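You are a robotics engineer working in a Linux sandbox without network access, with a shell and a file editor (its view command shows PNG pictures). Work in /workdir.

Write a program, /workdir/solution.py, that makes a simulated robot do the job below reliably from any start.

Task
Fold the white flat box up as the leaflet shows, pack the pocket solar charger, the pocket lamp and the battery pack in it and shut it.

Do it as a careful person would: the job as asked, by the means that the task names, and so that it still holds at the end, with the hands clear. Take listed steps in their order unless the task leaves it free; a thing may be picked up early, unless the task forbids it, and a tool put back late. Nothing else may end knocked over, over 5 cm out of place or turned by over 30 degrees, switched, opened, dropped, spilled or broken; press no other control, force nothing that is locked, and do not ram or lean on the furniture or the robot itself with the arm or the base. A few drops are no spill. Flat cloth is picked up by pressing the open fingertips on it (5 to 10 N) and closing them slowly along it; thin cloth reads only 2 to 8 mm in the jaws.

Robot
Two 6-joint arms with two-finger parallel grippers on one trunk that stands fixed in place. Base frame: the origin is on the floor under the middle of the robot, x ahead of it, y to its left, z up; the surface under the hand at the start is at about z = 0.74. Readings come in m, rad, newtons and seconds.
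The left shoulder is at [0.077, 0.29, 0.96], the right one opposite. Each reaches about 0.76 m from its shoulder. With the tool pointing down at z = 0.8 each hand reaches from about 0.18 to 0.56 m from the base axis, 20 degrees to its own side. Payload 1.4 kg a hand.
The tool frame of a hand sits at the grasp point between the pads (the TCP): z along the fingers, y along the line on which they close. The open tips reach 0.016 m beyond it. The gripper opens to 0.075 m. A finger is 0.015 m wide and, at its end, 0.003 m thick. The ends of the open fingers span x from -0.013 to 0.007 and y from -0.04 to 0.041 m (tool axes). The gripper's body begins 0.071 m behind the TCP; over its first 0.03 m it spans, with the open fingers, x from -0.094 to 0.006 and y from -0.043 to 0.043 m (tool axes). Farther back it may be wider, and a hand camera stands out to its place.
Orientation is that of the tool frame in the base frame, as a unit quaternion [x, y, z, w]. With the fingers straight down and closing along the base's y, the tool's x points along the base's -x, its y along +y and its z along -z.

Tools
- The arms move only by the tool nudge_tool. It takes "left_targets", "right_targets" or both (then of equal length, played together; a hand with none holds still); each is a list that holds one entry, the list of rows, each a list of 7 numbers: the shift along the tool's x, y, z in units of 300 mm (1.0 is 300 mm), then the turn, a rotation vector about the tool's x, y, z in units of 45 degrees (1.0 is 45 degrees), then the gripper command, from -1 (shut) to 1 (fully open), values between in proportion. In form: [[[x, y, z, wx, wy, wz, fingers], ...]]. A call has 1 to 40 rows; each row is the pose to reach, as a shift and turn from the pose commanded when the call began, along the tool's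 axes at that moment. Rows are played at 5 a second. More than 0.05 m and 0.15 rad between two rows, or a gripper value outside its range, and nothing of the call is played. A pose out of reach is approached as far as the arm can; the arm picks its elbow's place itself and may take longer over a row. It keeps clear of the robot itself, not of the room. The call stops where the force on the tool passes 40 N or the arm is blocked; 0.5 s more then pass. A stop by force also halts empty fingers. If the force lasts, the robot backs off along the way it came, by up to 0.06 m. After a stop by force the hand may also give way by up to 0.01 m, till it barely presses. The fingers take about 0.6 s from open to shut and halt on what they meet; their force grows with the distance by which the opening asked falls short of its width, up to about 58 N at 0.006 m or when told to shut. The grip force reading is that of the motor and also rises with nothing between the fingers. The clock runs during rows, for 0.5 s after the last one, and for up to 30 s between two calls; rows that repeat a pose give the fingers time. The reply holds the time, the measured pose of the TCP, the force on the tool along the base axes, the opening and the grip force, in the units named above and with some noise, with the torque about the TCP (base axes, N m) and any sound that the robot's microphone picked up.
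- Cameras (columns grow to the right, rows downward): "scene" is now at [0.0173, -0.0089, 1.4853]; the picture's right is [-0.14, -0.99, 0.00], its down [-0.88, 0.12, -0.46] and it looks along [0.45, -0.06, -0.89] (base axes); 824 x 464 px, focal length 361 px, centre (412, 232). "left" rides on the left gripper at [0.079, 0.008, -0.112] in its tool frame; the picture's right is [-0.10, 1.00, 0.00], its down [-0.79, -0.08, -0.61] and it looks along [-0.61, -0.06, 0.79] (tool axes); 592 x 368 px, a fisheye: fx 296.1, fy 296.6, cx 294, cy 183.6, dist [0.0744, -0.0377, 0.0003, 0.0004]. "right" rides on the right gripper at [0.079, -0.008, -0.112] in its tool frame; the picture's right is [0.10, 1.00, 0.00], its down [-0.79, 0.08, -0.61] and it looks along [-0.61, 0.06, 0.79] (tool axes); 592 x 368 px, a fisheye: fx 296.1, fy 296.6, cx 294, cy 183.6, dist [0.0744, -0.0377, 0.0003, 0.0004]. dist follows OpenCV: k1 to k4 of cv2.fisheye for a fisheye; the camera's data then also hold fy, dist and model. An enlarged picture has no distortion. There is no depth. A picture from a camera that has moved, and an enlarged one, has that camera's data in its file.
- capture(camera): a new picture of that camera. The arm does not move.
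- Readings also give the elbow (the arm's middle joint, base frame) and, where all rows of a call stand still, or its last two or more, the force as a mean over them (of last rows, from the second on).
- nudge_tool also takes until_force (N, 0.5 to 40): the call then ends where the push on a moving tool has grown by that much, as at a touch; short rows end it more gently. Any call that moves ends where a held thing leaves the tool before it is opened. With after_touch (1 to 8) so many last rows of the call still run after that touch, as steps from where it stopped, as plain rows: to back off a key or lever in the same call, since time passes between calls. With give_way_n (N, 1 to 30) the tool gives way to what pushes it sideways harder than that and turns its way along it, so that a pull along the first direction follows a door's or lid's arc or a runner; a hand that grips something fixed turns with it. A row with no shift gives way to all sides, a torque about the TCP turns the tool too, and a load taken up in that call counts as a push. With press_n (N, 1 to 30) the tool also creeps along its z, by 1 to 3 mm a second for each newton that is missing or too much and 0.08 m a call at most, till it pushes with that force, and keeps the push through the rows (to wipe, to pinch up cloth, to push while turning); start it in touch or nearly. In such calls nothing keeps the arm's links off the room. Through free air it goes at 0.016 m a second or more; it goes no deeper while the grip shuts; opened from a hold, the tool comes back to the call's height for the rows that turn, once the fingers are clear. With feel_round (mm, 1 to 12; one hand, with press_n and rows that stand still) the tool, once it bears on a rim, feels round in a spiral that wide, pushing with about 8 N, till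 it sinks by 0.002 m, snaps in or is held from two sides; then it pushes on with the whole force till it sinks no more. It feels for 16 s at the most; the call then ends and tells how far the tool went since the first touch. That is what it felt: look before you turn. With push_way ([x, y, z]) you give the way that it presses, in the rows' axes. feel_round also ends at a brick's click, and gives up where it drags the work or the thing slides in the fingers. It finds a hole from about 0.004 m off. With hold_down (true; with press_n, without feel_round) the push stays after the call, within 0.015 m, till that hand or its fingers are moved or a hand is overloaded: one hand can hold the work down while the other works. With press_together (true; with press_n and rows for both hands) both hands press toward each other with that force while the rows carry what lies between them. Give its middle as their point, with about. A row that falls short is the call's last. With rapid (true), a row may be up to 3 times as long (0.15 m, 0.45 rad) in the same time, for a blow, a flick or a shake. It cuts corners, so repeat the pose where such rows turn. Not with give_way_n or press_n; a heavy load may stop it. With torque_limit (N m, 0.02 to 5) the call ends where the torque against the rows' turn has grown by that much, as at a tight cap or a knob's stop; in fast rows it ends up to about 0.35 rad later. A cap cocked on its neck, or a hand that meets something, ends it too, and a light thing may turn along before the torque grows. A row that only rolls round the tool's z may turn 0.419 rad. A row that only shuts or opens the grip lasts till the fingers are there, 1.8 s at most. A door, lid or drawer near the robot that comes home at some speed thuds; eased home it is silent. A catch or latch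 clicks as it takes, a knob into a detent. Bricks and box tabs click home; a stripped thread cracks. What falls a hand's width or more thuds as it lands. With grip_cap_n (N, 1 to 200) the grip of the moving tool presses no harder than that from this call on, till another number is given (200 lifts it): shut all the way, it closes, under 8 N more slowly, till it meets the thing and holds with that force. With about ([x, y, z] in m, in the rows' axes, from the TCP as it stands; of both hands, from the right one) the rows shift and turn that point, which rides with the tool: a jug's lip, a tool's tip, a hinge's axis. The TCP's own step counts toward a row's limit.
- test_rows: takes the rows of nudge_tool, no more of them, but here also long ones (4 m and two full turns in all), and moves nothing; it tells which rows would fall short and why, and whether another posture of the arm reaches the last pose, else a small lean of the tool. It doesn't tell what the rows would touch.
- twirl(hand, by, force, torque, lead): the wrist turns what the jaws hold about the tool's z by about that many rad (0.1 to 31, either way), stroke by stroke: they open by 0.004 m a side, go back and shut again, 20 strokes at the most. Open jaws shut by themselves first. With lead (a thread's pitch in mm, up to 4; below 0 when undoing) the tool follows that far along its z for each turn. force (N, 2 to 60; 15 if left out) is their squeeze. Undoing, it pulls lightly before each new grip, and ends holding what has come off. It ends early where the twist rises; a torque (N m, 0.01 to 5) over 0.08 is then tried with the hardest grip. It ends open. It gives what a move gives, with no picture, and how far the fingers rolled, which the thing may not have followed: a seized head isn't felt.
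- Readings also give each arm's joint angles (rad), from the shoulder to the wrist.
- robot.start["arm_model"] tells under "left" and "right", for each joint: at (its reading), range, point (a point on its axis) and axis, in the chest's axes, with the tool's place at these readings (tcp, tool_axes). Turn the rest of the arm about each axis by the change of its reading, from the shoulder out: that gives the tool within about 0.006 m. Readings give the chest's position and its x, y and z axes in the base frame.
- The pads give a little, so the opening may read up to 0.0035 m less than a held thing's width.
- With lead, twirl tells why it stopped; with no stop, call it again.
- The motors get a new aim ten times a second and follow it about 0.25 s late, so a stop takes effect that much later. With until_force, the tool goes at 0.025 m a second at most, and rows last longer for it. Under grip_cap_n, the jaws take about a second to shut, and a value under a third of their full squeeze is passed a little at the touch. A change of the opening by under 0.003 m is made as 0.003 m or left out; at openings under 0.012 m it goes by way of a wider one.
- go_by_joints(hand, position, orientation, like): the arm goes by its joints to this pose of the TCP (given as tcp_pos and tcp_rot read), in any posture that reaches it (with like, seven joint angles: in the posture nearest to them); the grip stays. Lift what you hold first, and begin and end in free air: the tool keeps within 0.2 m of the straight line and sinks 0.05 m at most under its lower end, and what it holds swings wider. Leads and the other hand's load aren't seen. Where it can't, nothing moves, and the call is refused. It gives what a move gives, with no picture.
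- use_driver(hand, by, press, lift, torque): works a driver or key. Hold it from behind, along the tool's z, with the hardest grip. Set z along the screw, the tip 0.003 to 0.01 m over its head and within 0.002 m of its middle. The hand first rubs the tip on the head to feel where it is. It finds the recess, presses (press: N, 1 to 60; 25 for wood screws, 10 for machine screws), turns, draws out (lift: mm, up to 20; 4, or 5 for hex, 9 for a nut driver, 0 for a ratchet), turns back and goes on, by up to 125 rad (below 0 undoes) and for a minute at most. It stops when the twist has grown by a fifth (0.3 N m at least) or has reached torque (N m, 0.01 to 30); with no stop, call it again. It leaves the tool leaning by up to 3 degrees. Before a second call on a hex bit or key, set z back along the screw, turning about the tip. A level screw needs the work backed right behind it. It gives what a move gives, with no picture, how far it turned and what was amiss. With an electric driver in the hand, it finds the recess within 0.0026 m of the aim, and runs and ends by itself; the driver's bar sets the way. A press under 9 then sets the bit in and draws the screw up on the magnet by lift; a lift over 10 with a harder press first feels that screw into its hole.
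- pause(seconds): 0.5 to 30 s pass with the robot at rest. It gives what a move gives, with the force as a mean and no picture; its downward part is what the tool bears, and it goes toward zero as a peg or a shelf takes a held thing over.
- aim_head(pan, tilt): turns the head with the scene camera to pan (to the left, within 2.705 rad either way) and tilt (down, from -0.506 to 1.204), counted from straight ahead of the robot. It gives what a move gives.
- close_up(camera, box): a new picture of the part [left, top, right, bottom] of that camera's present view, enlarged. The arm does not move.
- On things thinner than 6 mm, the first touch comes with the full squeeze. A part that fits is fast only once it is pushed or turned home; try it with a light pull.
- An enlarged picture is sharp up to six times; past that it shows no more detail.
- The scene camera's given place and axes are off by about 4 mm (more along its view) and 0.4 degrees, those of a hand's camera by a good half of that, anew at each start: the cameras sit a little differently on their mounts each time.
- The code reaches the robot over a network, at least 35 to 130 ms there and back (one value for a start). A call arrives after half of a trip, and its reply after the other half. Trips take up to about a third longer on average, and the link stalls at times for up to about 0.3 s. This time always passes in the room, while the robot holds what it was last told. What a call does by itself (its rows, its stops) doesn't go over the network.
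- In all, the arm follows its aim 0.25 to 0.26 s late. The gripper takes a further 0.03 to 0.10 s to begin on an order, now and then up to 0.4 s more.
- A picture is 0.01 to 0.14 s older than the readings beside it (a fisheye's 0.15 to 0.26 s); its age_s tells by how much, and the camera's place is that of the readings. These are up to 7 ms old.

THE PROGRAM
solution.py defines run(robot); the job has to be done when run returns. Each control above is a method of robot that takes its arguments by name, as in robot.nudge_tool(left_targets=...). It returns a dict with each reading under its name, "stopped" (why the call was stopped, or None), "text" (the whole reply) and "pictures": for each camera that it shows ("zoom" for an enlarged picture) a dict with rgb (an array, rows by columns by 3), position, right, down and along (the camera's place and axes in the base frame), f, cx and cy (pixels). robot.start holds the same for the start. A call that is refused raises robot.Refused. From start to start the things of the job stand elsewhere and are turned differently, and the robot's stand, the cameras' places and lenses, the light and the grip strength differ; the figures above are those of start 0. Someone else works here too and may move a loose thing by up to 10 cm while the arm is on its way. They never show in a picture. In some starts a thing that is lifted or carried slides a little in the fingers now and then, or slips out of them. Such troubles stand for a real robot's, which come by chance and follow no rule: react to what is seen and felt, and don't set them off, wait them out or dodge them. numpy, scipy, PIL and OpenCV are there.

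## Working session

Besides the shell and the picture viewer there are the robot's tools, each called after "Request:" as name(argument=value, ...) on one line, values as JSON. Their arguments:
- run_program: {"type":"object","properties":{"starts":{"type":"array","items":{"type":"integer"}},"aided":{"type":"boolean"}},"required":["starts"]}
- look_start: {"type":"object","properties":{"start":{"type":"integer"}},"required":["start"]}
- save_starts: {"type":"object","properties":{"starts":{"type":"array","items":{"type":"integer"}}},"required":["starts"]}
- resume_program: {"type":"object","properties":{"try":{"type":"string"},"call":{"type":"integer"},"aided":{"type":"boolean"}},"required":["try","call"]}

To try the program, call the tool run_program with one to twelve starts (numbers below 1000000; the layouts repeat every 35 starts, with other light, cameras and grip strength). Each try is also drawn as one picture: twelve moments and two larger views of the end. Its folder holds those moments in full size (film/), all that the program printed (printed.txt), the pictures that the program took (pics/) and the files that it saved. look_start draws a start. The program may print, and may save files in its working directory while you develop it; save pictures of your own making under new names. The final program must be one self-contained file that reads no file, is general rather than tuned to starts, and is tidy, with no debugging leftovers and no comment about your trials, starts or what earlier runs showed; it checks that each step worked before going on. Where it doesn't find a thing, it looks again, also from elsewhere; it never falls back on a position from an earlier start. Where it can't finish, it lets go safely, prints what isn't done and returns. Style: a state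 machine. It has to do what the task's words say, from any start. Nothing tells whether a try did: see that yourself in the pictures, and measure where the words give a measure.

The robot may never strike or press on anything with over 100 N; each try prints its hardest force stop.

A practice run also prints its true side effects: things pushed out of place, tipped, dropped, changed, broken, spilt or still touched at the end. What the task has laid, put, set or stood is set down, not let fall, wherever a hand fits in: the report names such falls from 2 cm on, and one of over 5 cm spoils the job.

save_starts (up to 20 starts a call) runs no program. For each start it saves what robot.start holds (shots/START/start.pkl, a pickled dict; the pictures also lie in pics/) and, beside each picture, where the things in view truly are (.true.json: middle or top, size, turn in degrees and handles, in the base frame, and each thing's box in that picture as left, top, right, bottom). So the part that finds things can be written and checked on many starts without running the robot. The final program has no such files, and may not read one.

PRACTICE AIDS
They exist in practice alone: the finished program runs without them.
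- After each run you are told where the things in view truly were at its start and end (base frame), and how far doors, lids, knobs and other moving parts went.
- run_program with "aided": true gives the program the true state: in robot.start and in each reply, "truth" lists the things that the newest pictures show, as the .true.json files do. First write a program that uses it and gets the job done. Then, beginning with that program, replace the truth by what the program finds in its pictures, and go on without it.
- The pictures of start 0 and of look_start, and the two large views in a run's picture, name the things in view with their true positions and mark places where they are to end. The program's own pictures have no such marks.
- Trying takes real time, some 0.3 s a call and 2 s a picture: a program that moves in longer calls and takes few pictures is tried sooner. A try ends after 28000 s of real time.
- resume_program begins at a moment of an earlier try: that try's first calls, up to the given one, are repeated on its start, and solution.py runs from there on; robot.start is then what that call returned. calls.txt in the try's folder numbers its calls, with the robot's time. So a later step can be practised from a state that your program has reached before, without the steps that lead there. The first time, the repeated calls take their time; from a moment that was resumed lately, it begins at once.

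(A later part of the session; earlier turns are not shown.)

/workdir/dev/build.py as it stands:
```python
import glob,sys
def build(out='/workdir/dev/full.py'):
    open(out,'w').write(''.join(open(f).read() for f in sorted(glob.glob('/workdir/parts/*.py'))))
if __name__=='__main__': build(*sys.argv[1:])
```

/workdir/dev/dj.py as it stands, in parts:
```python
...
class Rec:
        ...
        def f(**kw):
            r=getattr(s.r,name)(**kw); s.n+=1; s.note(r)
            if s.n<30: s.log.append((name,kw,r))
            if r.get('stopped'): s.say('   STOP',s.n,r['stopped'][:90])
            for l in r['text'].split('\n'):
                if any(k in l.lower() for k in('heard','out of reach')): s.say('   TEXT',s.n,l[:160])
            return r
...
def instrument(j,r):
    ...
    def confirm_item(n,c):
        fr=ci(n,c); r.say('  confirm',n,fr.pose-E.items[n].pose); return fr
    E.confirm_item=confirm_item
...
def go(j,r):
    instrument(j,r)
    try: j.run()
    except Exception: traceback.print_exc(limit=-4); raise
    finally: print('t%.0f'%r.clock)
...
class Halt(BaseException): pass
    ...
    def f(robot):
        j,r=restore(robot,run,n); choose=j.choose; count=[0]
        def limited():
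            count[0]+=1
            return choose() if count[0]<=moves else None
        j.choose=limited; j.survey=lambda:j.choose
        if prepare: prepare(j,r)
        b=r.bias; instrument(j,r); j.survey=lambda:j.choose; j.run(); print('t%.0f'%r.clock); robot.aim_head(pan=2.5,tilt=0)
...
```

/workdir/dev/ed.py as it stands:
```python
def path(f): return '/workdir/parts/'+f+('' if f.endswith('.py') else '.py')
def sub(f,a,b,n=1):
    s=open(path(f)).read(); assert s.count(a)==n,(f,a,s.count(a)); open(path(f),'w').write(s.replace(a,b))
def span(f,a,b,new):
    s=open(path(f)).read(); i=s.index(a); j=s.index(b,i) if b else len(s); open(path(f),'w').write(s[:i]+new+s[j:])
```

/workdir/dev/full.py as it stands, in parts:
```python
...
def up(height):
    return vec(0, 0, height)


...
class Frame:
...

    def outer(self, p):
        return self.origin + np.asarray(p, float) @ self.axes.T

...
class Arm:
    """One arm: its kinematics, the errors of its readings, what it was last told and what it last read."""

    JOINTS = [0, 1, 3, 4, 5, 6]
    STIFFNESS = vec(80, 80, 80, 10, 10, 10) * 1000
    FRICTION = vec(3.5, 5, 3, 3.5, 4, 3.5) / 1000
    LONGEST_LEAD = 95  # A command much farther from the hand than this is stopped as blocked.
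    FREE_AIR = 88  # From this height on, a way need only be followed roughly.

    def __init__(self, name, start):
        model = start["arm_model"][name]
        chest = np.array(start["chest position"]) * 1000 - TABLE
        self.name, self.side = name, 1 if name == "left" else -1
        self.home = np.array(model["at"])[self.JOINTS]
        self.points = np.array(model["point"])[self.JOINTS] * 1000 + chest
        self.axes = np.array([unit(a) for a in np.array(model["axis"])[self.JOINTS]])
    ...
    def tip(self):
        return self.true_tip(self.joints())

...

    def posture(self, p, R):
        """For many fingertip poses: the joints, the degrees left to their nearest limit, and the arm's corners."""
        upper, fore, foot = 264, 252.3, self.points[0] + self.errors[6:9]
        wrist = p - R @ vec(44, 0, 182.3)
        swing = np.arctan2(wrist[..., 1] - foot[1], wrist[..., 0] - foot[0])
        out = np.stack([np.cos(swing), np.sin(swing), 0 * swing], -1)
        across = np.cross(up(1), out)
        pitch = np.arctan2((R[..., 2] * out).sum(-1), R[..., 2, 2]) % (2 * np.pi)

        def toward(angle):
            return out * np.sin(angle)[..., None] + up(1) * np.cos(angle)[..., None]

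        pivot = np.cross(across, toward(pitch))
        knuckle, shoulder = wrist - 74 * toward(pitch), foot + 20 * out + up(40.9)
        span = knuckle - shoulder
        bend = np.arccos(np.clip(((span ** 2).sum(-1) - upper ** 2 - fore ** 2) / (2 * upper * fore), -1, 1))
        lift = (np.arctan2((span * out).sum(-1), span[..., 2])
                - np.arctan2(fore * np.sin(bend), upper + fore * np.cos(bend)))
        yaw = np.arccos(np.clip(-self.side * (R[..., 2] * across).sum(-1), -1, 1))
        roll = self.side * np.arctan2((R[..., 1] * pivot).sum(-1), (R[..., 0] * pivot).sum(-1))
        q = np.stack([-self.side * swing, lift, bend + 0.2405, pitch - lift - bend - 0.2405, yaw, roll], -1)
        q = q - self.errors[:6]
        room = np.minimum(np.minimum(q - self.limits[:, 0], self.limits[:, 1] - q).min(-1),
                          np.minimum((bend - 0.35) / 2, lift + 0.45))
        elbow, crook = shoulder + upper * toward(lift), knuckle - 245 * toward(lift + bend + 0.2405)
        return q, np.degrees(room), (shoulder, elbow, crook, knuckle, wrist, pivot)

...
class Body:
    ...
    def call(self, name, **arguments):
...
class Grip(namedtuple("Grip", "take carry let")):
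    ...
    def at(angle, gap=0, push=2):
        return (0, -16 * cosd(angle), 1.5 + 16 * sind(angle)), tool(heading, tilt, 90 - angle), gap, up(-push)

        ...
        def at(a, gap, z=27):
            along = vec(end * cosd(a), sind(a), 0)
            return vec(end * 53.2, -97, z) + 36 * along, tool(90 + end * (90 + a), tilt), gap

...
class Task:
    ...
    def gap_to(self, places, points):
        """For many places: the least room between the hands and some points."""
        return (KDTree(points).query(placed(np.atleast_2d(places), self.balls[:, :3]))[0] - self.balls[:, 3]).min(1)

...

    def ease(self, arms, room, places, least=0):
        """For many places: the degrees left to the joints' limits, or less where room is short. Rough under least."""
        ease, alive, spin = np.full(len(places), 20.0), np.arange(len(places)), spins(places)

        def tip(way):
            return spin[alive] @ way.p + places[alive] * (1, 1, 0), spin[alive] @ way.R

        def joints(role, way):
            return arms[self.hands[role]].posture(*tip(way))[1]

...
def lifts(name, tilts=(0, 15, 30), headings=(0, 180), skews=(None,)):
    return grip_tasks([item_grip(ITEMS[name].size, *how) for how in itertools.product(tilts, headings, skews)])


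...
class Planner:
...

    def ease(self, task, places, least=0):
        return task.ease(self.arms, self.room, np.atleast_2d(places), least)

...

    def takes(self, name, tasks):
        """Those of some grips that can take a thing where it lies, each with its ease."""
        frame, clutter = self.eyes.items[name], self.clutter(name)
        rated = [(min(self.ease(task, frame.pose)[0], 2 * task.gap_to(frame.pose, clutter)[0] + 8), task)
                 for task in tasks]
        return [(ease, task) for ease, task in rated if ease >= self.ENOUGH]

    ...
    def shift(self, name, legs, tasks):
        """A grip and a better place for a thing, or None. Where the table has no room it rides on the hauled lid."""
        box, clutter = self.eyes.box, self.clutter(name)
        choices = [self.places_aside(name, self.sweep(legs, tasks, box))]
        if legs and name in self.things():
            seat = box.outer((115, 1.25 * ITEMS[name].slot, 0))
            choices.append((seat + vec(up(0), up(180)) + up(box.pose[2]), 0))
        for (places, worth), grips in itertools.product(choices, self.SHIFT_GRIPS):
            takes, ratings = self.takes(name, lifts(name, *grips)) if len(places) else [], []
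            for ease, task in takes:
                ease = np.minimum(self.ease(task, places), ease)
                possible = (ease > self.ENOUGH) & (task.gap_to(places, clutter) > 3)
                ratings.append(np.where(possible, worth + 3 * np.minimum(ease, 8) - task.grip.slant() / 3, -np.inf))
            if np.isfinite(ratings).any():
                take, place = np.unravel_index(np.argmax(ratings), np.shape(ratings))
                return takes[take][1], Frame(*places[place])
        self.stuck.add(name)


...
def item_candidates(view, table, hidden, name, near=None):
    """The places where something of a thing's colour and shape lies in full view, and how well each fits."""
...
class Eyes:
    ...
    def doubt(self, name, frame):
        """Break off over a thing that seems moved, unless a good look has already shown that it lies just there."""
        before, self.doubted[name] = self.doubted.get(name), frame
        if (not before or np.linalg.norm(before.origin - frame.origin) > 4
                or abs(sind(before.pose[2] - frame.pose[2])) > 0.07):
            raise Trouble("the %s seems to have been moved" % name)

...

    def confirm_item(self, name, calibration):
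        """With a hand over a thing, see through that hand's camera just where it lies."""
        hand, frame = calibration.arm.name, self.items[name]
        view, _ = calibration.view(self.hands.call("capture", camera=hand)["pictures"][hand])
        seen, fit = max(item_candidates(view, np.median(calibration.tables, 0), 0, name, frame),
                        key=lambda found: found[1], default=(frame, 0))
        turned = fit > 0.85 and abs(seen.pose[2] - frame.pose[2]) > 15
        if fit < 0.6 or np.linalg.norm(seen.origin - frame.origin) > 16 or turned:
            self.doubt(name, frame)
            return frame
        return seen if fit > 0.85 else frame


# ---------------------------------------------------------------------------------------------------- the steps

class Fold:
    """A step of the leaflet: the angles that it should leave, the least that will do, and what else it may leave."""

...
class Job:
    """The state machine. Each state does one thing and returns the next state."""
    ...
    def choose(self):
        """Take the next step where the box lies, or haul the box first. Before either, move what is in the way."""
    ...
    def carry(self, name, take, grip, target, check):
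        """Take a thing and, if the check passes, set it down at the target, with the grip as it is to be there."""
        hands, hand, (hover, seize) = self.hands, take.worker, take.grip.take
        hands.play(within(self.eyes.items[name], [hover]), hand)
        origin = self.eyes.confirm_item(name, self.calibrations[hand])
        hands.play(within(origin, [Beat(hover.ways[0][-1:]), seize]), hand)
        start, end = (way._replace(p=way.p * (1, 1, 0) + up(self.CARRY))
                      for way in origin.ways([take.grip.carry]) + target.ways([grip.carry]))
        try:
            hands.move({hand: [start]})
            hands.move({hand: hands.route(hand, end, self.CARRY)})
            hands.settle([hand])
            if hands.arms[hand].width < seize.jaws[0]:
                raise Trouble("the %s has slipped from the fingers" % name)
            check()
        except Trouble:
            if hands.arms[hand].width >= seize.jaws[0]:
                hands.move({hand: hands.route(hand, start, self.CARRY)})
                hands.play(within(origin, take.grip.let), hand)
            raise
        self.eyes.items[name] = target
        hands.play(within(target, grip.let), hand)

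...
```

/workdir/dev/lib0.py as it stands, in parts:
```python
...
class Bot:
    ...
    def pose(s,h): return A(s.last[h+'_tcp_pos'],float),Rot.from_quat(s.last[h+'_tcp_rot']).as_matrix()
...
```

```bash
cd /workdir/dev; cat > t0.py <<'EOF'
from ed import *
span('40_see','''    def confirm_item(self, name, calibration):''',None,'''    def confirm_item(self, name, calibration):
        """With a hand over a thing, see through that hand's camera just where it lies.

        A thing that looks too small shows that the hand is higher than it reads. The frame is then set lower.
        """
        hand, frame = calibration.arm.name, self.items[name]
        view, _ = calibration.view(self.hands.call("capture", camera=hand)["pictures"][hand])
        table = np.median(calibration.tables, 0)
        found = [(seen, fit, depth) for depth in (0, 2, 4, 6, 8)
                 for seen, fit in item_candidates(view.at(view.place + up(depth), view.axes), table, 0, name, frame)]
        seen, fit, depth = max(found, key=lambda f: f[1] - f[2] / 200, default=(frame, 0, 0))
        turned = fit > 0.85 and abs(seen.pose[2] - frame.pose[2]) > 15
        if fit < 0.6 or np.linalg.norm(seen.origin - frame.origin) > 16 or turned:
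            self.doubt(name, frame)
            return frame
        return (seen if fit > 0.85 else frame).lowered(depth)
''')
sub('10_base','''    def outer(self, p):
''','''    def lowered(self, depth):
        frame = copy.copy(self)
        frame.origin = self.origin - up(depth)
        return frame

    def outer(self, p):
''')
sub('10_base','''    def posture(self, p, R):
''','''    def posture(self, p, R, least_bend=LEAST_BEND):
''')
sub('10_base','(bend - 0.35) / 2','(bend - least_bend) / 2')
sub('10_base','''    FREE_AIR = 88''','''    LEAST_BEND, STRETCHED = 0.35, 0.1  # Bends of the elbow in rad: as a rule, and for what is else out of reach.
    FREE_AIR = 88''')
sub('30_plan','''    def ease(self, arms, room, places, least=0):''','''    def ease(self, arms, room, places, least, least_bend):''')
sub('30_plan','''.posture(*tip(way))[1]''','''.posture(*tip(way), least_bend)[1]''')
sub('30_plan','''    def ease(self, task, places, least=0):
        return task.ease(self.arms, self.room, np.atleast_2d(places), least)''','''    def ease(self, task, places, least=0, least_bend=Arm.LEAST_BEND):
        return task.ease(self.arms, self.room, np.atleast_2d(places), least, least_bend)''')
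sub('30_plan','''    def takes(self, name, tasks):''','''    def takes(self, name, tasks, least_bend=Arm.LEAST_BEND):''')
sub('30_plan','''        rated = [(min(self.ease(task, frame.pose)[0], 2 * task.gap_to(frame.pose, clutter)[0] + 8), task)
                 for task in tasks]''','''        rated = [(min(self.ease(task, frame.pose, 0, least_bend)[0], 2 * task.gap_to(frame.pose, clutter)[0] + 8), task)
                 for task in tasks]''')
sub('30_plan','''        for (places, worth), grips in itertools.product(choices, self.SHIFT_GRIPS):
            takes, ratings = self.takes(name, lifts(name, *grips)) if len(places) else [], []''','''        bends = (Arm.LEAST_BEND, Arm.STRETCHED)
        for bend, (places, worth), grips in itertools.product(bends, choices, self.SHIFT_GRIPS):
            takes, ratings = self.takes(name, lifts(name, *grips), bend) if len(places) else [], []''')
sub('50_job','''        origin = self.eyes.confirm_item(name, self.calibrations[hand])
''','''        origin = self.eyes.confirm_item(name, self.calibrations[hand]).lowered(4 * hands.missed)
''')
EOF
python3 t0.py; cd ..; grep -n "\.ease(" parts/*.py dev/dj.py | grep -v "self.ease\|planner.ease"; sed -i "s/r.say('  confirm',n,fr.pose-E.items\[n\].pose)/r.say('  confirm',n,fr.pose-E.items[n].pose,fr.origin[2])/" dev/dj.py; python3 dev/build.py; grep -n "missed" parts/*.py
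cat > solution.py <<'EOF'
import sys; sys.path.insert(0,'/workdir/dev')
from dj import *
def run(robot):
    r=Rec(robot); j=Job(r); choose=j.choose
    def c():
        n=choose()
        return n if n and n.__name__=='shift' else None
    j.choose=c; go(j,r)
EOF
python3 -c "import solution"
```

```text
parts/30_plan.py:130:        return task.ease(self.arms, self.room, np.atleast_2d(places), least, least_bend)
parts/20_skills.py:32:    return hands.missed
parts/20_skills.py:36:    return not hands.missed
parts/25_play.py:23:        self.room, self.missed = None, False
parts/25_play.py:132:                self.missed = not (holds or self.missed)
parts/50_job.py:336:        origin = self.eyes.confirm_item(name, self.calibrations[hand]).lowered(4 * hands.missed)
```

Request:
run_program(starts=[348,324,325,243], aided=true)

```text
start 348: the program ran to its end; ended at 175 s after 104 calls; force stops 0; side effects: none; picture: runs/193_start348/film.png
truly, at the start (base frame, m): white flat box middle [0.532, -0.215, 0.741], turned 82.0 degrees; pocket solar charger middle [0.495, 0.049, 0.748], turned 42.0 degrees; white flat box inside top [0.53, -0.215, 0.743], turned 82.0 degrees; pocket lamp middle [0.618, 0.01, 0.749], turned 9.0 degrees; battery pack middle [0.724, 0.093, 0.749], turned -173.0 degrees; white flat box lid flap middle [0.312, -0.182, 0.741], turned to -0.0 degrees (shut 90.0, open 0.0); white flat box lid middle [0.38, -0.193, 0.741], turned to -0.0 degrees (shut 90.0, open 0.0); white flat box left lid wing middle [0.362, -0.299, 0.741], turned to 0.0 degrees (shut 90.0, open 0.0); white flat box back wall middle [0.453, -0.204, 0.741], turned to -0.0 degrees (shut 90.0, open 0.0); white flat box left back ear middle [0.437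, -0.321, 0.741], turned to 0.0 degrees (shut 90.0, open 0.0); white flat box right lid wing middle [0.394, -0.085, 0.741], turned to 0.0 degrees (shut 90.0, open 0.0); white flat box right back ear middle [0.472, -0.086, 0.741], turned to 0.0 degrees (shut 90.0, open 0.0); white flat box left side middle [0.514, -0.333, 0.741], turned to 0.0 degrees (shut 90.0, open 0.0); white flat box right side middle [0.549, -0.097, 0.741], turned to 0.0 degrees (shut 90.0, open 0.0); white flat box front wall middle [0.61, -0.227, 0.741], turned to -0.0 degrees (shut 90.0, open 0.0); white flat box left front ear middle [0.595, -0.345, 0.741], turned to -0.0 degrees (shut 90.0, open 0.0)
truly, at the end (base frame, m): white flat box middle [0.532, -0.215, 0.741], turned 82.0 degrees; pocket solar charger middle [0.495, 0.049, 0.748], turned 42.0 degrees; white flat box inside top [0.53, -0.215, 0.743], turned 82.0 degrees; pocket lamp middle [0.608, 0.105, 0.749], turned 105.0 degrees; battery pack middle [0.411, 0.121, 0.749], turned 89.0 degrees; white flat box left lid wing middle [0.362, -0.299, 0.741], turned to 0.0 degrees (shut 90.0, open 0.0); white flat box left back ear middle [0.437, -0.321, 0.741], turned to 0.0 degrees (shut 90.0, open 0.0); white flat box lid flap middle [0.312, -0.182, 0.741], turned to -0.0 degrees (shut 90.0, open 0.0); white flat box left side middle [0.514, -0.333, 0.741], turned to 0.0 degrees (shut 90.0, open 0.0); white flat box lid middle [0.38, -0.193, 0.741], turned to -0.0 degrees (shut 90.0, open 0.0); white flat box back wall middle [0.453, -0.204, 0.741], turned to -0.0 degrees (shut 90.0, open 0.0); white flat box left front ear middle [0.595, -0.345, 0.741], turned to -0.0 degrees (shut 90.0, open 0.0); white flat box right lid wing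 middle [0.394, -0.085, 0.741], turned to 0.0 degrees (shut 90.0, open 0.0)
truly, parts that move: white flat box lid flap turns from 90 (shut) to 0 (open) degrees: -0 at the start, -0 to -0 on the way, -0 at the end; white flat box lid turns from 90 (shut) to 0 (open) degrees: -0 at the start, -0 to -0 on the way, -0 at the end; white flat box left lid wing turns from 90 (shut) to 0 (open) degrees: 0 at the start, 0 to 0 on the way, 0 at the end; white flat box back wall turns from 90 (shut) to 0 (open) degrees: -0 at the start, -0 to -0 on the way, -0 at the end; white flat box left back ear turns from 90 (shut) to 0 (open) degrees: 0 at the start, 0 to 0 on the way, 0 at the end; white flat box right lid wing turns from 90 (shut) to 0 (open) degrees: 0 at the start, 0 to 0 on the way, 0 at the end; white flat box right back ear turns from 90 (shut) to 0 (open) degrees: 0 at the start, 0 to 0 on the way, 0 at the end; white flat box left side turns from 90 (shut) to 0 (open) degrees: 0 at the start, 0 to 0 on the way, 0 at the end
Sl46:l(600,100) Sl52:b(400,100) Not done: fold up the right side; fold up the left side; turn in the right ears; turn in the left ears; roll the front wall over and lock it; bend up the right wing; bend up the left wing; bend up the flap; pack the solar charger; pack the lamp; pack the battery pack; shut the lid; press the front wall home.
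t174

start 324: the program ran to its end; ended at 178 s after 115 calls; force stops 0; side effects: none; picture: runs/193_start324/film.png
truly, at the start (base frame, m): white flat box middle [0.536, -0.249, 0.741], turned 138.0 degrees; pocket solar charger middle [0.377, -0.073, 0.748], turned 75.0 degrees; white flat box inside top [0.535, -0.25, 0.743], turned 138.0 degrees; pocket lamp middle [0.569, 0.028, 0.749], turned 121.0 degrees; battery pack middle [0.676, 0.02, 0.749], turned 105.0 degrees; white flat box right back ear middle [0.395, -0.227, 0.741], turned to 0.0 degrees (shut 90.0, open 0.0); white flat box right lid wing middle [0.351, -0.292, 0.741], turned to 0.0 degrees (shut 90.0, open 0.0); white flat box right side middle [0.448, -0.169, 0.741], turned to 0.0 degrees (shut 90.0, open 0.0); white flat box back wall middle [0.483, -0.308, 0.741], turned to -0.0 degrees (shut 90.0, open 0.0); white flat box lid middle [0.433, -0.362, 0.741], turned to -0.0 degrees (shut 90.0, open 0.0); white flat box right front ear middle [0.503, -0.108, 0.741], turned to -0.0 degrees (shut 90.0, open 0.0); white flat box lid flap middle [0.386, -0.414, 0.741], turned to 0.0 degrees (shut 90.0, open 0.0); white flat box front wall middle [0.589, -0.19, 0.741], turned to -0.0 degrees (shut 90.0, open 0.0); white flat box wall top middle [0.607, -0.171, 0.741], turned to -0.0 degrees (shut 90.0, open 0.0); white flat box left lid wing middle [0.511, -0.437, 0.741], turned to 0.0 degrees (shut 90.0, open 0.0); white flat box inner wall middle [0.624, -0.152, 0.741], turned to -0.0 degrees (shut 90.0, open 0.0)
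truly, at the end (base frame, m): white flat box middle [0.536, -0.249, 0.741], turned 138.0 degrees; pocket solar charger middle [0.377, -0.073, 0.748], turned 75.0 degrees; white flat box inside top [0.535, -0.25, 0.743], turned 138.0 degrees; pocket lamp middle [0.537, -0.545, 0.749], turned 90.0 degrees; battery pack middle [0.571, 0.045, 0.749], turned 76.0 degrees; white flat box lid flap middle [0.386, -0.414, 0.741], turned to 0.0 degrees (shut 90.0, open 0.0); white flat box right lid wing middle [0.351, -0.292, 0.741], turned to 0.0 degrees (shut 90.0, open 0.0); white flat box lid middle [0.433, -0.362, 0.741], turned to -0.0 degrees (shut 90.0, open 0.0); white flat box left lid wing middle [0.511, -0.437, 0.741], turned to 0.0 degrees (shut 90.0, open 0.0); white flat box back wall middle [0.483, -0.308, 0.741], turned to -0.0 degrees (shut 90.0, open 0.0); white flat box right back ear middle [0.395, -0.227, 0.741], turned to 0.0 degrees (shut 90.0, open 0.0); white flat box left back ear middle [0.571, -0.387, 0.741], turned to 0.0 degrees (shut 90.0, open 0.0); white flat box right side middle [0.448, -0.169, 0.741], turned to 0.0 degrees (shut 90.0, open 0.0); white flat box left side middle [0.624, -0.329, 0.741], turned to 0.0 degrees (shut 90.0, open 0.0)
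truly, parts that move: white flat box right back ear turns from 90 (shut) to 0 (open) degrees: 0 at the start, 0 to 0 on the way, 0 at the end; white flat box right lid wing turns from 90 (shut) to 0 (open) degrees: 0 at the start, 0 to 0 on the way, 0 at the end; white flat box right side turns from 90 (shut) to 0 (open) degrees: 0 at the start, 0 to 0 on the way, 0 at the end; white flat box back wall turns from 90 (shut) to 0 (open) degrees: -0 at the start, -0 to -0 on the way, -0 at the end; white flat box lid turns from 90 (shut) to 0 (open) degrees: -0 at the start, -0 to -0 on the way, -0 at the end; white flat box right front ear turns from 90 (shut) to 0 (open) degrees: -0 at the start, -0 to -0 on the way, -0 at the end; white flat box lid flap turns from 90 (shut) to 0 (open) degrees: 0 at the start, 0 to 0 on the way, 0 at the end; white flat box front wall turns from 90 (shut) to 0 (open) degrees: -0 at the start, -0 to -0 on the way, -0 at the end
Sr42:l(540,-540) Sr53:b(380,-540) #94 While in 'shift': the battery pack seems to have been moved.
Sl53:b(560,60) Not done: fold up the right side; fold up the left side; turn in the right ears; turn in the left ears; roll the front wall over and lock it; bend up the right wing; bend up the left wing; bend up the flap; pack the solar charger; pack the lamp; pack the battery pack; shut the lid; press the front wall home.
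t178

start 325: the program ran to its end; ended at 147 s after 86 calls; force stops 0; side effects: none; picture: runs/193_start325/film.png
truly, at the start (base frame, m): white flat box middle [0.401, -0.139, 0.741], turned 122.0 degrees; pocket solar charger middle [0.273, 0.037, 0.748], turned -132.0 degrees; white flat box inside top [0.4, -0.14, 0.743], turned 122.0 degrees; pocket lamp middle [0.422, 0.102, 0.749], turned 75.0 degrees; battery pack middle [0.606, 0.047, 0.749], turned -133.0 degrees; white flat box back wall middle [0.334, -0.181, 0.741], turned to -0.0 degrees (shut 90.0, open 0.0); white flat box lid middle [0.271, -0.219, 0.741], turned to -0.0 degrees (shut 90.0, open 0.0); white flat box left back ear middle [0.396, -0.282, 0.741], turned to 0.0 degrees (shut 90.0, open 0.0); white flat box left side middle [0.464, -0.241, 0.741], turned to 0.0 degrees (shut 90.0, open 0.0); white flat box left lid wing middle [0.325, -0.313, 0.741], turned to 0.0 degrees (shut 90.0, open 0.0); white flat box right back ear middle [0.272, -0.079, 0.741], turned to 0.0 degrees (shut 90.0, open 0.0); white flat box front wall middle [0.469, -0.098, 0.741], turned to -0.0 degrees (shut 90.0, open 0.0); white flat box right side middle [0.339, -0.038, 0.741], turned to 0.0 degrees (shut 90.0, open 0.0); white flat box right lid wing middle [0.212, -0.129, 0.741], turned to 0.0 degrees (shut 90.0, open 0.0); white flat box lid flap middle [0.211, -0.256, 0.741], turned to 0.0 degrees (shut 90.0, open 0.0); white flat box wall top middle [0.491, -0.084, 0.741], turned to -0.0 degrees (shut 90.0, open 0.0)
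truly, at the end (base frame, m): white flat box middle [0.401, -0.139, 0.741], turned 122.0 degrees; pocket solar charger middle [0.273, 0.037, 0.748], turned -132.0 degrees; white flat box inside top [0.4, -0.14, 0.743], turned 122.0 degrees; pocket lamp middle [0.422, 0.102, 0.749], turned 75.0 degrees; battery pack middle [0.558, 0.096, 0.749], turned -91.0 degrees; white flat box left lid wing middle [0.325, -0.313, 0.741], turned to 0.0 degrees (shut 90.0, open 0.0); white flat box lid flap middle [0.211, -0.256, 0.741], turned to 0.0 degrees (shut 90.0, open 0.0); white flat box left back ear middle [0.396, -0.282, 0.741], turned to 0.0 degrees (shut 90.0, open 0.0); white flat box lid middle [0.271, -0.219, 0.741], turned to -0.0 degrees (shut 90.0, open 0.0); white flat box back wall middle [0.334, -0.181, 0.741], turned to -0.0 degrees (shut 90.0, open 0.0); white flat box left side middle [0.464, -0.241, 0.741], turned to 0.0 degrees (shut 90.0, open 0.0); white flat box right lid wing middle [0.212, -0.129, 0.741], turned to 0.0 degrees (shut 90.0, open 0.0); box leaflet middle [0.632, -0.535, 0.873], turned -85.0 degrees; red plug middle [0.277, -0.832, 0.746], turned 0.0 degrees; yellow plug middle [0.337, -0.827, 0.746], turned 0.0 degrees; white flat box right back ear middle [0.272, -0.079, 0.741], turned to 0.0 degrees (shut 90.0, open 0.0)
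truly, parts that move: white flat box back wall turns from 90 (shut) to 0 (open) degrees: -0 at the start, -0 to -0 on the way, -0 at the end; white flat box lid turns from 90 (shut) to 0 (open) degrees: -0 at the start, -0 to -0 on the way, -0 at the end; white flat box left back ear turns from 90 (shut) to 0 (open) degrees: 0 at the start, 0 to 0 on the way, 0 at the end; white flat box left side turns from 90 (shut) to 0 (open) degrees: 0 at the start, 0 to 0 on the way, 0 at the end; white flat box left lid wing turns from 90 (shut) to 0 (open) degrees: 0 at the start, 0 to 0 on the way, 0 at the end; white flat box right back ear turns from 90 (shut) to 0 (open) degrees: 0 at the start, 0 to 0 on the way, 0 at the end; white flat box front wall turns from 90 (shut) to 0 (open) degrees: -0 at the start, -0 to -0 on the way, -0 at the end; white flat box right side turns from 90 (shut) to 0 (open) degrees: 0 at the start, 0 to 0 on the way, 0 at the end
Sl42:b(560,100) Not done: fold up the right side; fold up the left side; turn in the right ears; turn in the left ears; roll the front wall over and lock it; bend up the right wing; bend up the left wing; bend up the flap; pack the solar charger; pack the lamp; pack the battery pack; shut the lid; press the front wall home.
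t147

start 243: the program ran to its end; ended at 173 s after 104 calls; force stops 0; side effects: none; picture: runs/193_start243/film.png
truly, at the start (base frame, m): white flat box middle [0.532, -0.215, 0.741], turned 82.0 degrees; pocket solar charger middle [0.495, 0.049, 0.748], turned 42.0 degrees; white flat box inside top [0.53, -0.215, 0.743], turned 82.0 degrees; pocket lamp middle [0.618, 0.01, 0.749], turned 9.0 degrees; battery pack middle [0.724, 0.093, 0.749], turned -173.0 degrees; white flat box lid flap middle [0.312, -0.182, 0.741], turned to -0.0 degrees (shut 90.0, open 0.0); white flat box lid middle [0.38, -0.193, 0.741], turned to -0.0 degrees (shut 90.0, open 0.0); white flat box left lid wing middle [0.362, -0.299, 0.741], turned to 0.0 degrees (shut 90.0, open 0.0); white flat box back wall middle [0.453, -0.204, 0.741], turned to -0.0 degrees (shut 90.0, open 0.0); white flat box right lid wing middle [0.394, -0.085, 0.741], turned to 0.0 degrees (shut 90.0, open 0.0); white flat box left back ear middle [0.437, -0.321, 0.741], turned to 0.0 degrees (shut 90.0, open 0.0); white flat box right back ear middle [0.472, -0.086, 0.741], turned to 0.0 degrees (shut 90.0, open 0.0); white flat box left side middle [0.514, -0.333, 0.741], turned to 0.0 degrees (shut 90.0, open 0.0); white flat box right side middle [0.549, -0.097, 0.741], turned to 0.0 degrees (shut 90.0, open 0.0); white flat box front wall middle [0.61, -0.227, 0.741], turned to -0.0 degrees (shut 90.0, open 0.0); white flat box left front ear middle [0.595, -0.345, 0.741], turned to -0.0 degrees (shut 90.0, open 0.0)
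truly, at the end (base frame, m): white flat box middle [0.532, -0.215, 0.741], turned 82.0 degrees; pocket solar charger middle [0.495, 0.049, 0.748], turned 42.0 degrees; white flat box inside top [0.53, -0.215, 0.743], turned 82.0 degrees; pocket lamp middle [0.6, 0.109, 0.749], turned 103.0 degrees; battery pack middle [0.408, 0.121, 0.749], turned 88.0 degrees; white flat box left lid wing middle [0.362, -0.299, 0.741], turned to 0.0 degrees (shut 90.0, open 0.0); white flat box left back ear middle [0.437, -0.321, 0.741], turned to 0.0 degrees (shut 90.0, open 0.0); white flat box lid flap middle [0.312, -0.182, 0.741], turned to -0.0 degrees (shut 90.0, open 0.0); white flat box left side middle [0.514, -0.333, 0.741], turned to 0.0 degrees (shut 90.0, open 0.0); white flat box lid middle [0.38, -0.193, 0.741], turned to -0.0 degrees (shut 90.0, open 0.0); white flat box back wall middle [0.453, -0.204, 0.741], turned to -0.0 degrees (shut 90.0, open 0.0); white flat box left front ear middle [0.595, -0.345, 0.741], turned to -0.0 degrees (shut 90.0, open 0.0); white flat box right lid wing middle [0.394, -0.085, 0.741], turned to 0.0 degrees (shut 90.0, open 0.0)
truly, parts that move: white flat box lid flap turns from 90 (shut) to 0 (open) degrees: -0 at the start, -0 to -0 on the way, -0 at the end; white flat box lid turns from 90 (shut) to 0 (open) degrees: -0 at the start, -0 to -0 on the way, -0 at the end; white flat box left lid wing turns from 90 (shut) to 0 (open) degrees: 0 at the start, 0 to 0 on the way, 0 at the end; white flat box back wall turns from 90 (shut) to 0 (open) degrees: -0 at the start, -0 to -0 on the way, -0 at the end; white flat box right lid wing turns from 90 (shut) to 0 (open) degrees: 0 at the start, 0 to 0 on the way, 0 at the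 end; white flat box left back ear turns from 90 (shut) to 0 (open) degrees: 0 at the start, 0 to 0 on the way, 0 at the end; white flat box right back ear turns from 90 (shut) to 0 (open) degrees: 0 at the start, 0 to 0 on the way, 0 at the end; white flat box left side turns from 90 (shut) to 0 (open) degrees: 0 at the start, 0 to 0 on the way, 0 at the end
Sl46:l(600,100) Sl52:b(400,100) Not done: fold up the right side; fold up the left side; turn in the right ears; turn in the left ears; roll the front wall over and lock it; bend up the right wing; bend up the left wing; bend up the flap; pack the solar charger; pack the lamp; pack the battery pack; shut the lid; press the front wall home.
t172
```

```bash
cd /workdir; grep -h "confirm\|^cal\|TROUBLE\|STOP" runs/193_*/trace.txt | cut -c1-220; python3 dev/build.py solution.py; awk 'length>120' solution.py | head; python3 -c "import solution; print(solution.run)"; cp solution.py dev/solution_194.py
```

```text
cal [(9, array([ 0.3,  1.4, -0.1,  1.6,  2.6, -3.1]), array([  2.2, -11.5,  -1.1]), '0.72')]
cal [(9, array([ 0.3,  1.4, -0.1,  1.6,  2.6, -3.1]), array([  2.2, -11.5,  -1.1]), '0.72'), (9, array([ 0. ,  0.1,  0.7,  1.4,  0.6, -0.5]), array([ 4.9, -5.2, -2.1]), '0.70')]
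  confirm lamp [ 4.2 -3.2 -0.5] -2.0
  confirm battery pack [13.2  3.8 -1. ] -4.0
cal [(9, array([ 0.1,  0.9,  0.2, -1.6,  0.4, -0.4]), array([-8.5,  8.7, -1.8]), '0.71')]
cal [(9, array([ 0.1,  0.9,  0.2, -1.6,  0.4, -0.4]), array([-8.5,  8.7, -1.8]), '0.71'), (9, array([-0.2,  0.3, -0.2, -4.1, -0.8, -3.4]), array([-23.1,  10.5,  -2. ]), '0.95')]
  confirm lamp [7.2 5.  0.5] -2.0
TROUBLE #94 the battery pack seems to have been moved
  confirm battery pack [0. 0. 0.] 0.0
cal [(9, array([-0.3, -0. ,  0.1, -3.2, -0.9,  3.5]), array([-21.4,   3.8,  -4. ]), '0.63')]
cal [(9, array([-0.3, -0. ,  0.1, -3.2, -0.9,  3.5]), array([-21.4,   3.8,  -4. ]), '0.63'), (9, array([ 0.2,  0.5,  0.3,  2.2,  0.7, -0.2]), array([ 6.4,  0.8, -1. ]), '0.73')]
  confirm battery pack [ 7.8 -2.8  0. ] -2.0
cal [(9, array([ 0.1,  1.5, -0.2,  1.6,  2.7, -3.6]), array([ -1.5, -11.9,  -2.4]), '0.79')]
cal [(9, array([ 0.1,  1.5, -0.2,  1.6,  2.7, -3.6]), array([ -1.5, -11.9,  -2.4]), '0.79'), (9, array([ 0.2,  0.3,  0.6,  1.4,  0.7, -0.6]), array([ 5.2, -5.5, -1.5]), '0.69')]
  confirm lamp [ 4.2 -2.5 -2. ] -2.0
  confirm battery pack [14.8  5.  -2.5] -6.0
<function run at 0x7f6415be0720>
```

Request:
run_program(starts=[364,365,367,368,370,373,375,376,378,380,381,384])

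```text
start 364: the program ran to its end; ended at 1049 s after 496 calls; force stops 1, the hardest at 40 N; side effects: none; picture: runs/194_start364/film.png
truly, at the start (base frame, m): white flat box middle [0.433, -0.074, 0.741], turned 169.0 degrees; pocket solar charger middle [0.441, 0.149, 0.748], turned 108.0 degrees; white flat box inside top [0.432, -0.076, 0.743], turned 169.0 degrees; pocket lamp middle [0.321, 0.172, 0.749], turned 86.0 degrees; battery pack middle [0.638, 0.182, 0.749], turned -38.0 degrees; white flat box right side middle [0.316, -0.051, 0.741], turned to 0.0 degrees (shut 90.0, open 0.0); white flat box right back ear middle [0.3, -0.128, 0.741], turned to 0.0 degrees (shut 90.0, open 0.0); white flat box right front ear middle [0.332, 0.029, 0.741], turned to -0.0 degrees (shut 90.0, open 0.0); white flat box right lid wing middle [0.296, -0.206, 0.741], turned to 0.0 degrees (shut 90.0, open 0.0); white flat box back wall middle [0.417, -0.152, 0.741], turned to -0.0 degrees (shut 90.0, open 0.0); white flat box front wall middle [0.448, 0.004, 0.741], turned to -0.0 degrees (shut 90.0, open 0.0); white flat box lid middle [0.402, -0.224, 0.741], turned to -0.0 degrees (shut 90.0, open 0.0); white flat box wall top middle [0.453, 0.029, 0.741], turned to -0.0 degrees (shut 90.0, open 0.0); white flat box inner wall middle [0.458, 0.054, 0.741], turned to -0.0 degrees (shut 90.0, open 0.0); white flat box lid flap middle [0.389, -0.293, 0.741], turned to 0.0 degrees (shut 90.0, open 0.0); white flat box left side middle [0.549, -0.098, 0.741], turned to 0.0 degrees (shut 90.0, open 0.0)
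truly, at the end (base frame, m): white flat box middle [0.389, 0.044, 0.741], turned -152.0 degrees; white flat box inside top [0.39, 0.042, 0.743], turned -152.0 degrees; battery pack middle [0.438, 0.068, 0.752], turned -152.0 degrees; white plug middle [0.447, -0.747, 0.746], turned 0.0 degrees; box leaflet middle [0.653, -0.424, 0.873], turned -101.0 degrees; white flat box wall top middle [0.363, 0.091, 0.787], turned to 89.3 degrees (shut 90.0, open 0.0); white flat box left front ear middle [0.423, 0.123, 0.764], turned to 89.6 degrees (shut 90.0, open 0.0); white flat box front wall middle [0.362, 0.094, 0.764], turned to 89.3 degrees (shut 90.0, open 0.0); white flat box lid flap middle [0.367, 0.084, 0.766], turned to 86.6 degrees (shut 90.0, open 0.0); white flat box right front ear middle [0.303, 0.058, 0.764], turned to 89.6 degrees (shut 90.0, open 0.0)
truly, parts that move: white flat box right side turns from 90 (shut) to 0 (open) degrees: 0 at the start, -1.7 to 146.3 on the way, 89.3 at the end; white flat box right back ear turns from 90 (shut) to 0 (open) degrees: 0 at the start, -27.9 to 151.1 on the way, 90.8 at the end; white flat box right front ear turns from 90 (shut) to 0 (open) degrees: -0 at the start, -27.9 to 151.4 on the way, 89.6 at the end; white flat box right lid wing turns from 90 (shut) to 0 (open) degrees: 0 at the start, 0 to 107 on the way, 87.5 at the end; white flat box back wall turns from 90 (shut) to 0 (open) degrees: -0 at the start, -3.8 to 90.6 on the way, 87.9 at the end; white flat box front wall turns from 90 (shut) to 0 (open) degrees: -0 at the start, -0 to 90.7 on the way, 89.3 at the end; white flat box lid turns from 90 (shut) to 0 (open) degrees: -0 at the start, -4.7 to 93.1 on the way, 93.1 at the end; white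 flat box wall top turns from 90 (shut) to 0 (open) degrees: -0 at the start, -0 to 98.4 on the way, 89.3 at the end
While in 'shift': the battery pack seems to have been moved.
The box is folded, packed and shut.

start 365: the program ran to its end; ended at 1016 s after 496 calls; force stops 0; side effects: none; picture: runs/194_start365/film.png
truly, at the start (base frame, m): white flat box middle [0.345, -0.11, 0.741], turned -82.0 degrees; pocket solar charger middle [0.302, 0.13, 0.748], turned -12.0 degrees; white flat box inside top [0.347, -0.109, 0.743], turned -82.0 degrees; pocket lamp middle [0.395, 0.128, 0.749], turned -162.0 degrees; battery pack middle [0.541, 0.074, 0.749], turned -117.0 degrees; white flat box front wall middle [0.266, -0.121, 0.741], turned to -0.0 degrees (shut 90.0, open 0.0); white flat box wall top middle [0.241, -0.124, 0.741], turned to -0.0 degrees (shut 90.0, open 0.0); white flat box inner wall middle [0.216, -0.128, 0.741], turned to -0.0 degrees (shut 90.0, open 0.0); white flat box right front ear middle [0.281, -0.239, 0.741], turned to -0.0 degrees (shut 90.0, open 0.0); white flat box right side middle [0.362, -0.228, 0.741], turned to 0.0 degrees (shut 90.0, open 0.0); white flat box left back ear middle [0.406, 0.019, 0.741], turned to 0.0 degrees (shut 90.0, open 0.0); white flat box left side middle [0.328, 0.008, 0.741], turned to 0.0 degrees (shut 90.0, open 0.0); white flat box back wall middle [0.423, -0.099, 0.741], turned to -0.0 degrees (shut 90.0, open 0.0); white flat box left front ear middle [0.247, -0.003, 0.741], turned to -0.0 degrees (shut 90.0, open 0.0); white flat box right back ear middle [0.439, -0.216, 0.741], turned to 0.0 degrees (shut 90.0, open 0.0); white flat box left lid wing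 middle [0.484, 0.019, 0.741], turned to 0.0 degrees (shut 90.0, open 0.0)
truly, at the end (base frame, m): white flat box middle [0.35, -0.074, 0.741], turned -18.0 degrees; white flat box inside top [0.35, -0.072, 0.743], turned -18.0 degrees; battery pack middle [0.298, -0.048, 0.752], turned 162.0 degrees; box leaflet middle [0.587, -0.485, 0.873], turned -85.0 degrees; red plug middle [0.277, -0.782, 0.746], turned 0.0 degrees; yellow plug middle [0.337, -0.777, 0.746], turned 0.0 degrees; white flat box wall top middle [0.333, -0.125, 0.787], turned to 90.1 degrees (shut 90.0, open 0.0); white flat box front wall middle [0.332, -0.128, 0.764], turned to 89.3 degrees (shut 90.0, open 0.0); white flat box right front ear middle [0.398, -0.146, 0.764], turned to 89.6 degrees (shut 90.0, open 0.0); white flat box inner wall middle [0.334, -0.121, 0.764], turned to 89.0 degrees (shut 90.0, open 0.0); white flat box lid flap middle [0.336, -0.117, 0.77], turned to 87.5 degrees (shut 90.0, open 0.0); green plug middle [0.307, -0.847, 0.746], turned 0.0 degrees; white flat box lid middle [0.352, -0.067, 0.787], turned to 91.9 degrees (shut 90.0, open 0.0)
truly, parts that move: white flat box front wall turns from 90 (shut) to 0 (open) degrees: -0 at the start, -0 to 90.8 on the way, 89.3 at the end; white flat box wall top turns from 90 (shut) to 0 (open) degrees: -0 at the start, -0 to 98.5 on the way, 90.1 at the end; white flat box inner wall turns from 90 (shut) to 0 (open) degrees: -0 at the start, -0 to 108.6 on the way, 89 at the end; white flat box right front ear turns from 90 (shut) to 0 (open) degrees: -0 at the start, -29.6 to 151.7 on the way, 89.6 at the end; white flat box right side turns from 90 (shut) to 0 (open) degrees: 0 at the start, -0.3 to 147.1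 on the way, 89.4 at the end; white flat box left back ear turns from 90 (shut) to 0 (open) degrees: 0 at the start, -24.6 to 151.4 on the way, 89.5 at the end; white flat box left side turns from 90 (shut) to 0 (open) degrees: 0 at the start, 0 to 145 on the way, 89.2 at the end; white flat box back wall turns from 90 (shut) to 0 (open) degrees: -0 at the start, -4.1 to 90.6 on the way, 87.1 at the end
The box is folded, packed and shut.

start 367: the program ran to its end; ended at 1072 s after 526 calls; force stops 0; side effects: none; picture: runs/194_start367/film.png
truly, at the start (base frame, m): white flat box middle [0.476, -0.129, 0.741], turned -80.0 degrees; pocket solar charger middle [0.294, 0.102, 0.748], turned 91.0 degrees; white flat box inside top [0.477, -0.129, 0.743], turned -80.0 degrees; pocket lamp middle [0.392, 0.116, 0.749], turned -95.0 degrees; battery pack middle [0.489, 0.117, 0.749], turned -159.0 degrees; white flat box inner wall middle [0.347, -0.151, 0.741], turned to -0.0 degrees (shut 90.0, open 0.0); white flat box wall top middle [0.372, -0.147, 0.741], turned to -0.0 degrees (shut 90.0, open 0.0); white flat box front wall middle [0.398, -0.142, 0.741], turned to -0.0 degrees (shut 90.0, open 0.0); white flat box left front ear middle [0.375, -0.026, 0.741], turned to -0.0 degrees (shut 90.0, open 0.0); white flat box right front ear middle [0.415, -0.26, 0.741], turned to -0.0 degrees (shut 90.0, open 0.0); white flat box left side middle [0.456, -0.012, 0.741], turned to 0.0 degrees (shut 90.0, open 0.0); white flat box right side middle [0.496, -0.247, 0.741], turned to 0.0 degrees (shut 90.0, open 0.0); white flat box back wall middle [0.554, -0.116, 0.741], turned to -0.0 degrees (shut 90.0, open 0.0); white flat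 box left back ear middle [0.533, 0.001, 0.741], turned to 0.0 degrees (shut 90.0, open 0.0); white flat box right back ear middle [0.573, -0.233, 0.741], turned to 0.0 degrees (shut 90.0, open 0.0); white flat box lid middle [0.627, -0.103, 0.741], turned to -0.0 degrees (shut 90.0, open 0.0)
truly, at the end (base frame, m): white flat box middle [0.373, 0.019, 0.741], turned -29.0 degrees; white flat box inside top [0.374, 0.02, 0.743], turned -29.0 degrees; battery pack middle [0.328, 0.05, 0.752], turned 151.0 degrees; box leaflet middle [0.596, -0.476, 0.873], turned -84.0 degrees; red plug middle [0.277, -0.782, 0.746], turned 0.0 degrees; white flat box left back ear middle [0.337, 0.1, 0.764], turned to 89.4 degrees (shut 90.0, open 0.0); green plug middle [0.307, -0.847, 0.746], turned 0.0 degrees; white flat box left lid wing middle [0.294, 0.068, 0.77], turned to 87.5 degrees (shut 90.0, open 0.0); white flat box left side middle [0.288, 0.066, 0.764], turned to 89.4 degrees (shut 90.0, open 0.0)
truly, parts that move: white flat box inner wall turns from 90 (shut) to 0 (open) degrees: -0 at the start, -0 to 110 on the way, 88.4 at the end; white flat box wall top turns from 90 (shut) to 0 (open) degrees: -0 at the start, -0 to 98.5 on the way, 90.7 at the end; white flat box front wall turns from 90 (shut) to 0 (open) degrees: -0 at the start, -0.4 to 90.8 on the way, 89.3 at the end; white flat box left front ear turns from 90 (shut) to 0 (open) degrees: -0 at the start, -27.9 to 152 on the way, 89.6 at the end; white flat box right front ear turns from 90 (shut) to 0 (open) degrees: -0 at the start, -27.2 to 151 on the way, 89.6 at the end; white flat box left side turns from 90 (shut) to 0 (open) degrees: 0 at the start, -2.6 to 146.6 on the way, 89.4 at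 the end; white flat box right side turns from 90 (shut) to 0 (open) degrees: 0 at the start, 0 to 145.9 on the way, 89.7 at the end; white flat box back wall turns from 90 (shut) to 0 (open) degrees: -0 at the start, -4.7 to 90.6 on the way, 87.4 at the end
While in 'pack': the battery pack seems to have been moved.
The box is folded, packed and shut.

start 368: the program ran to its end; ended at 1083 s after 520 calls; force stops 0; side effects: none; picture: runs/194_start368/film.png
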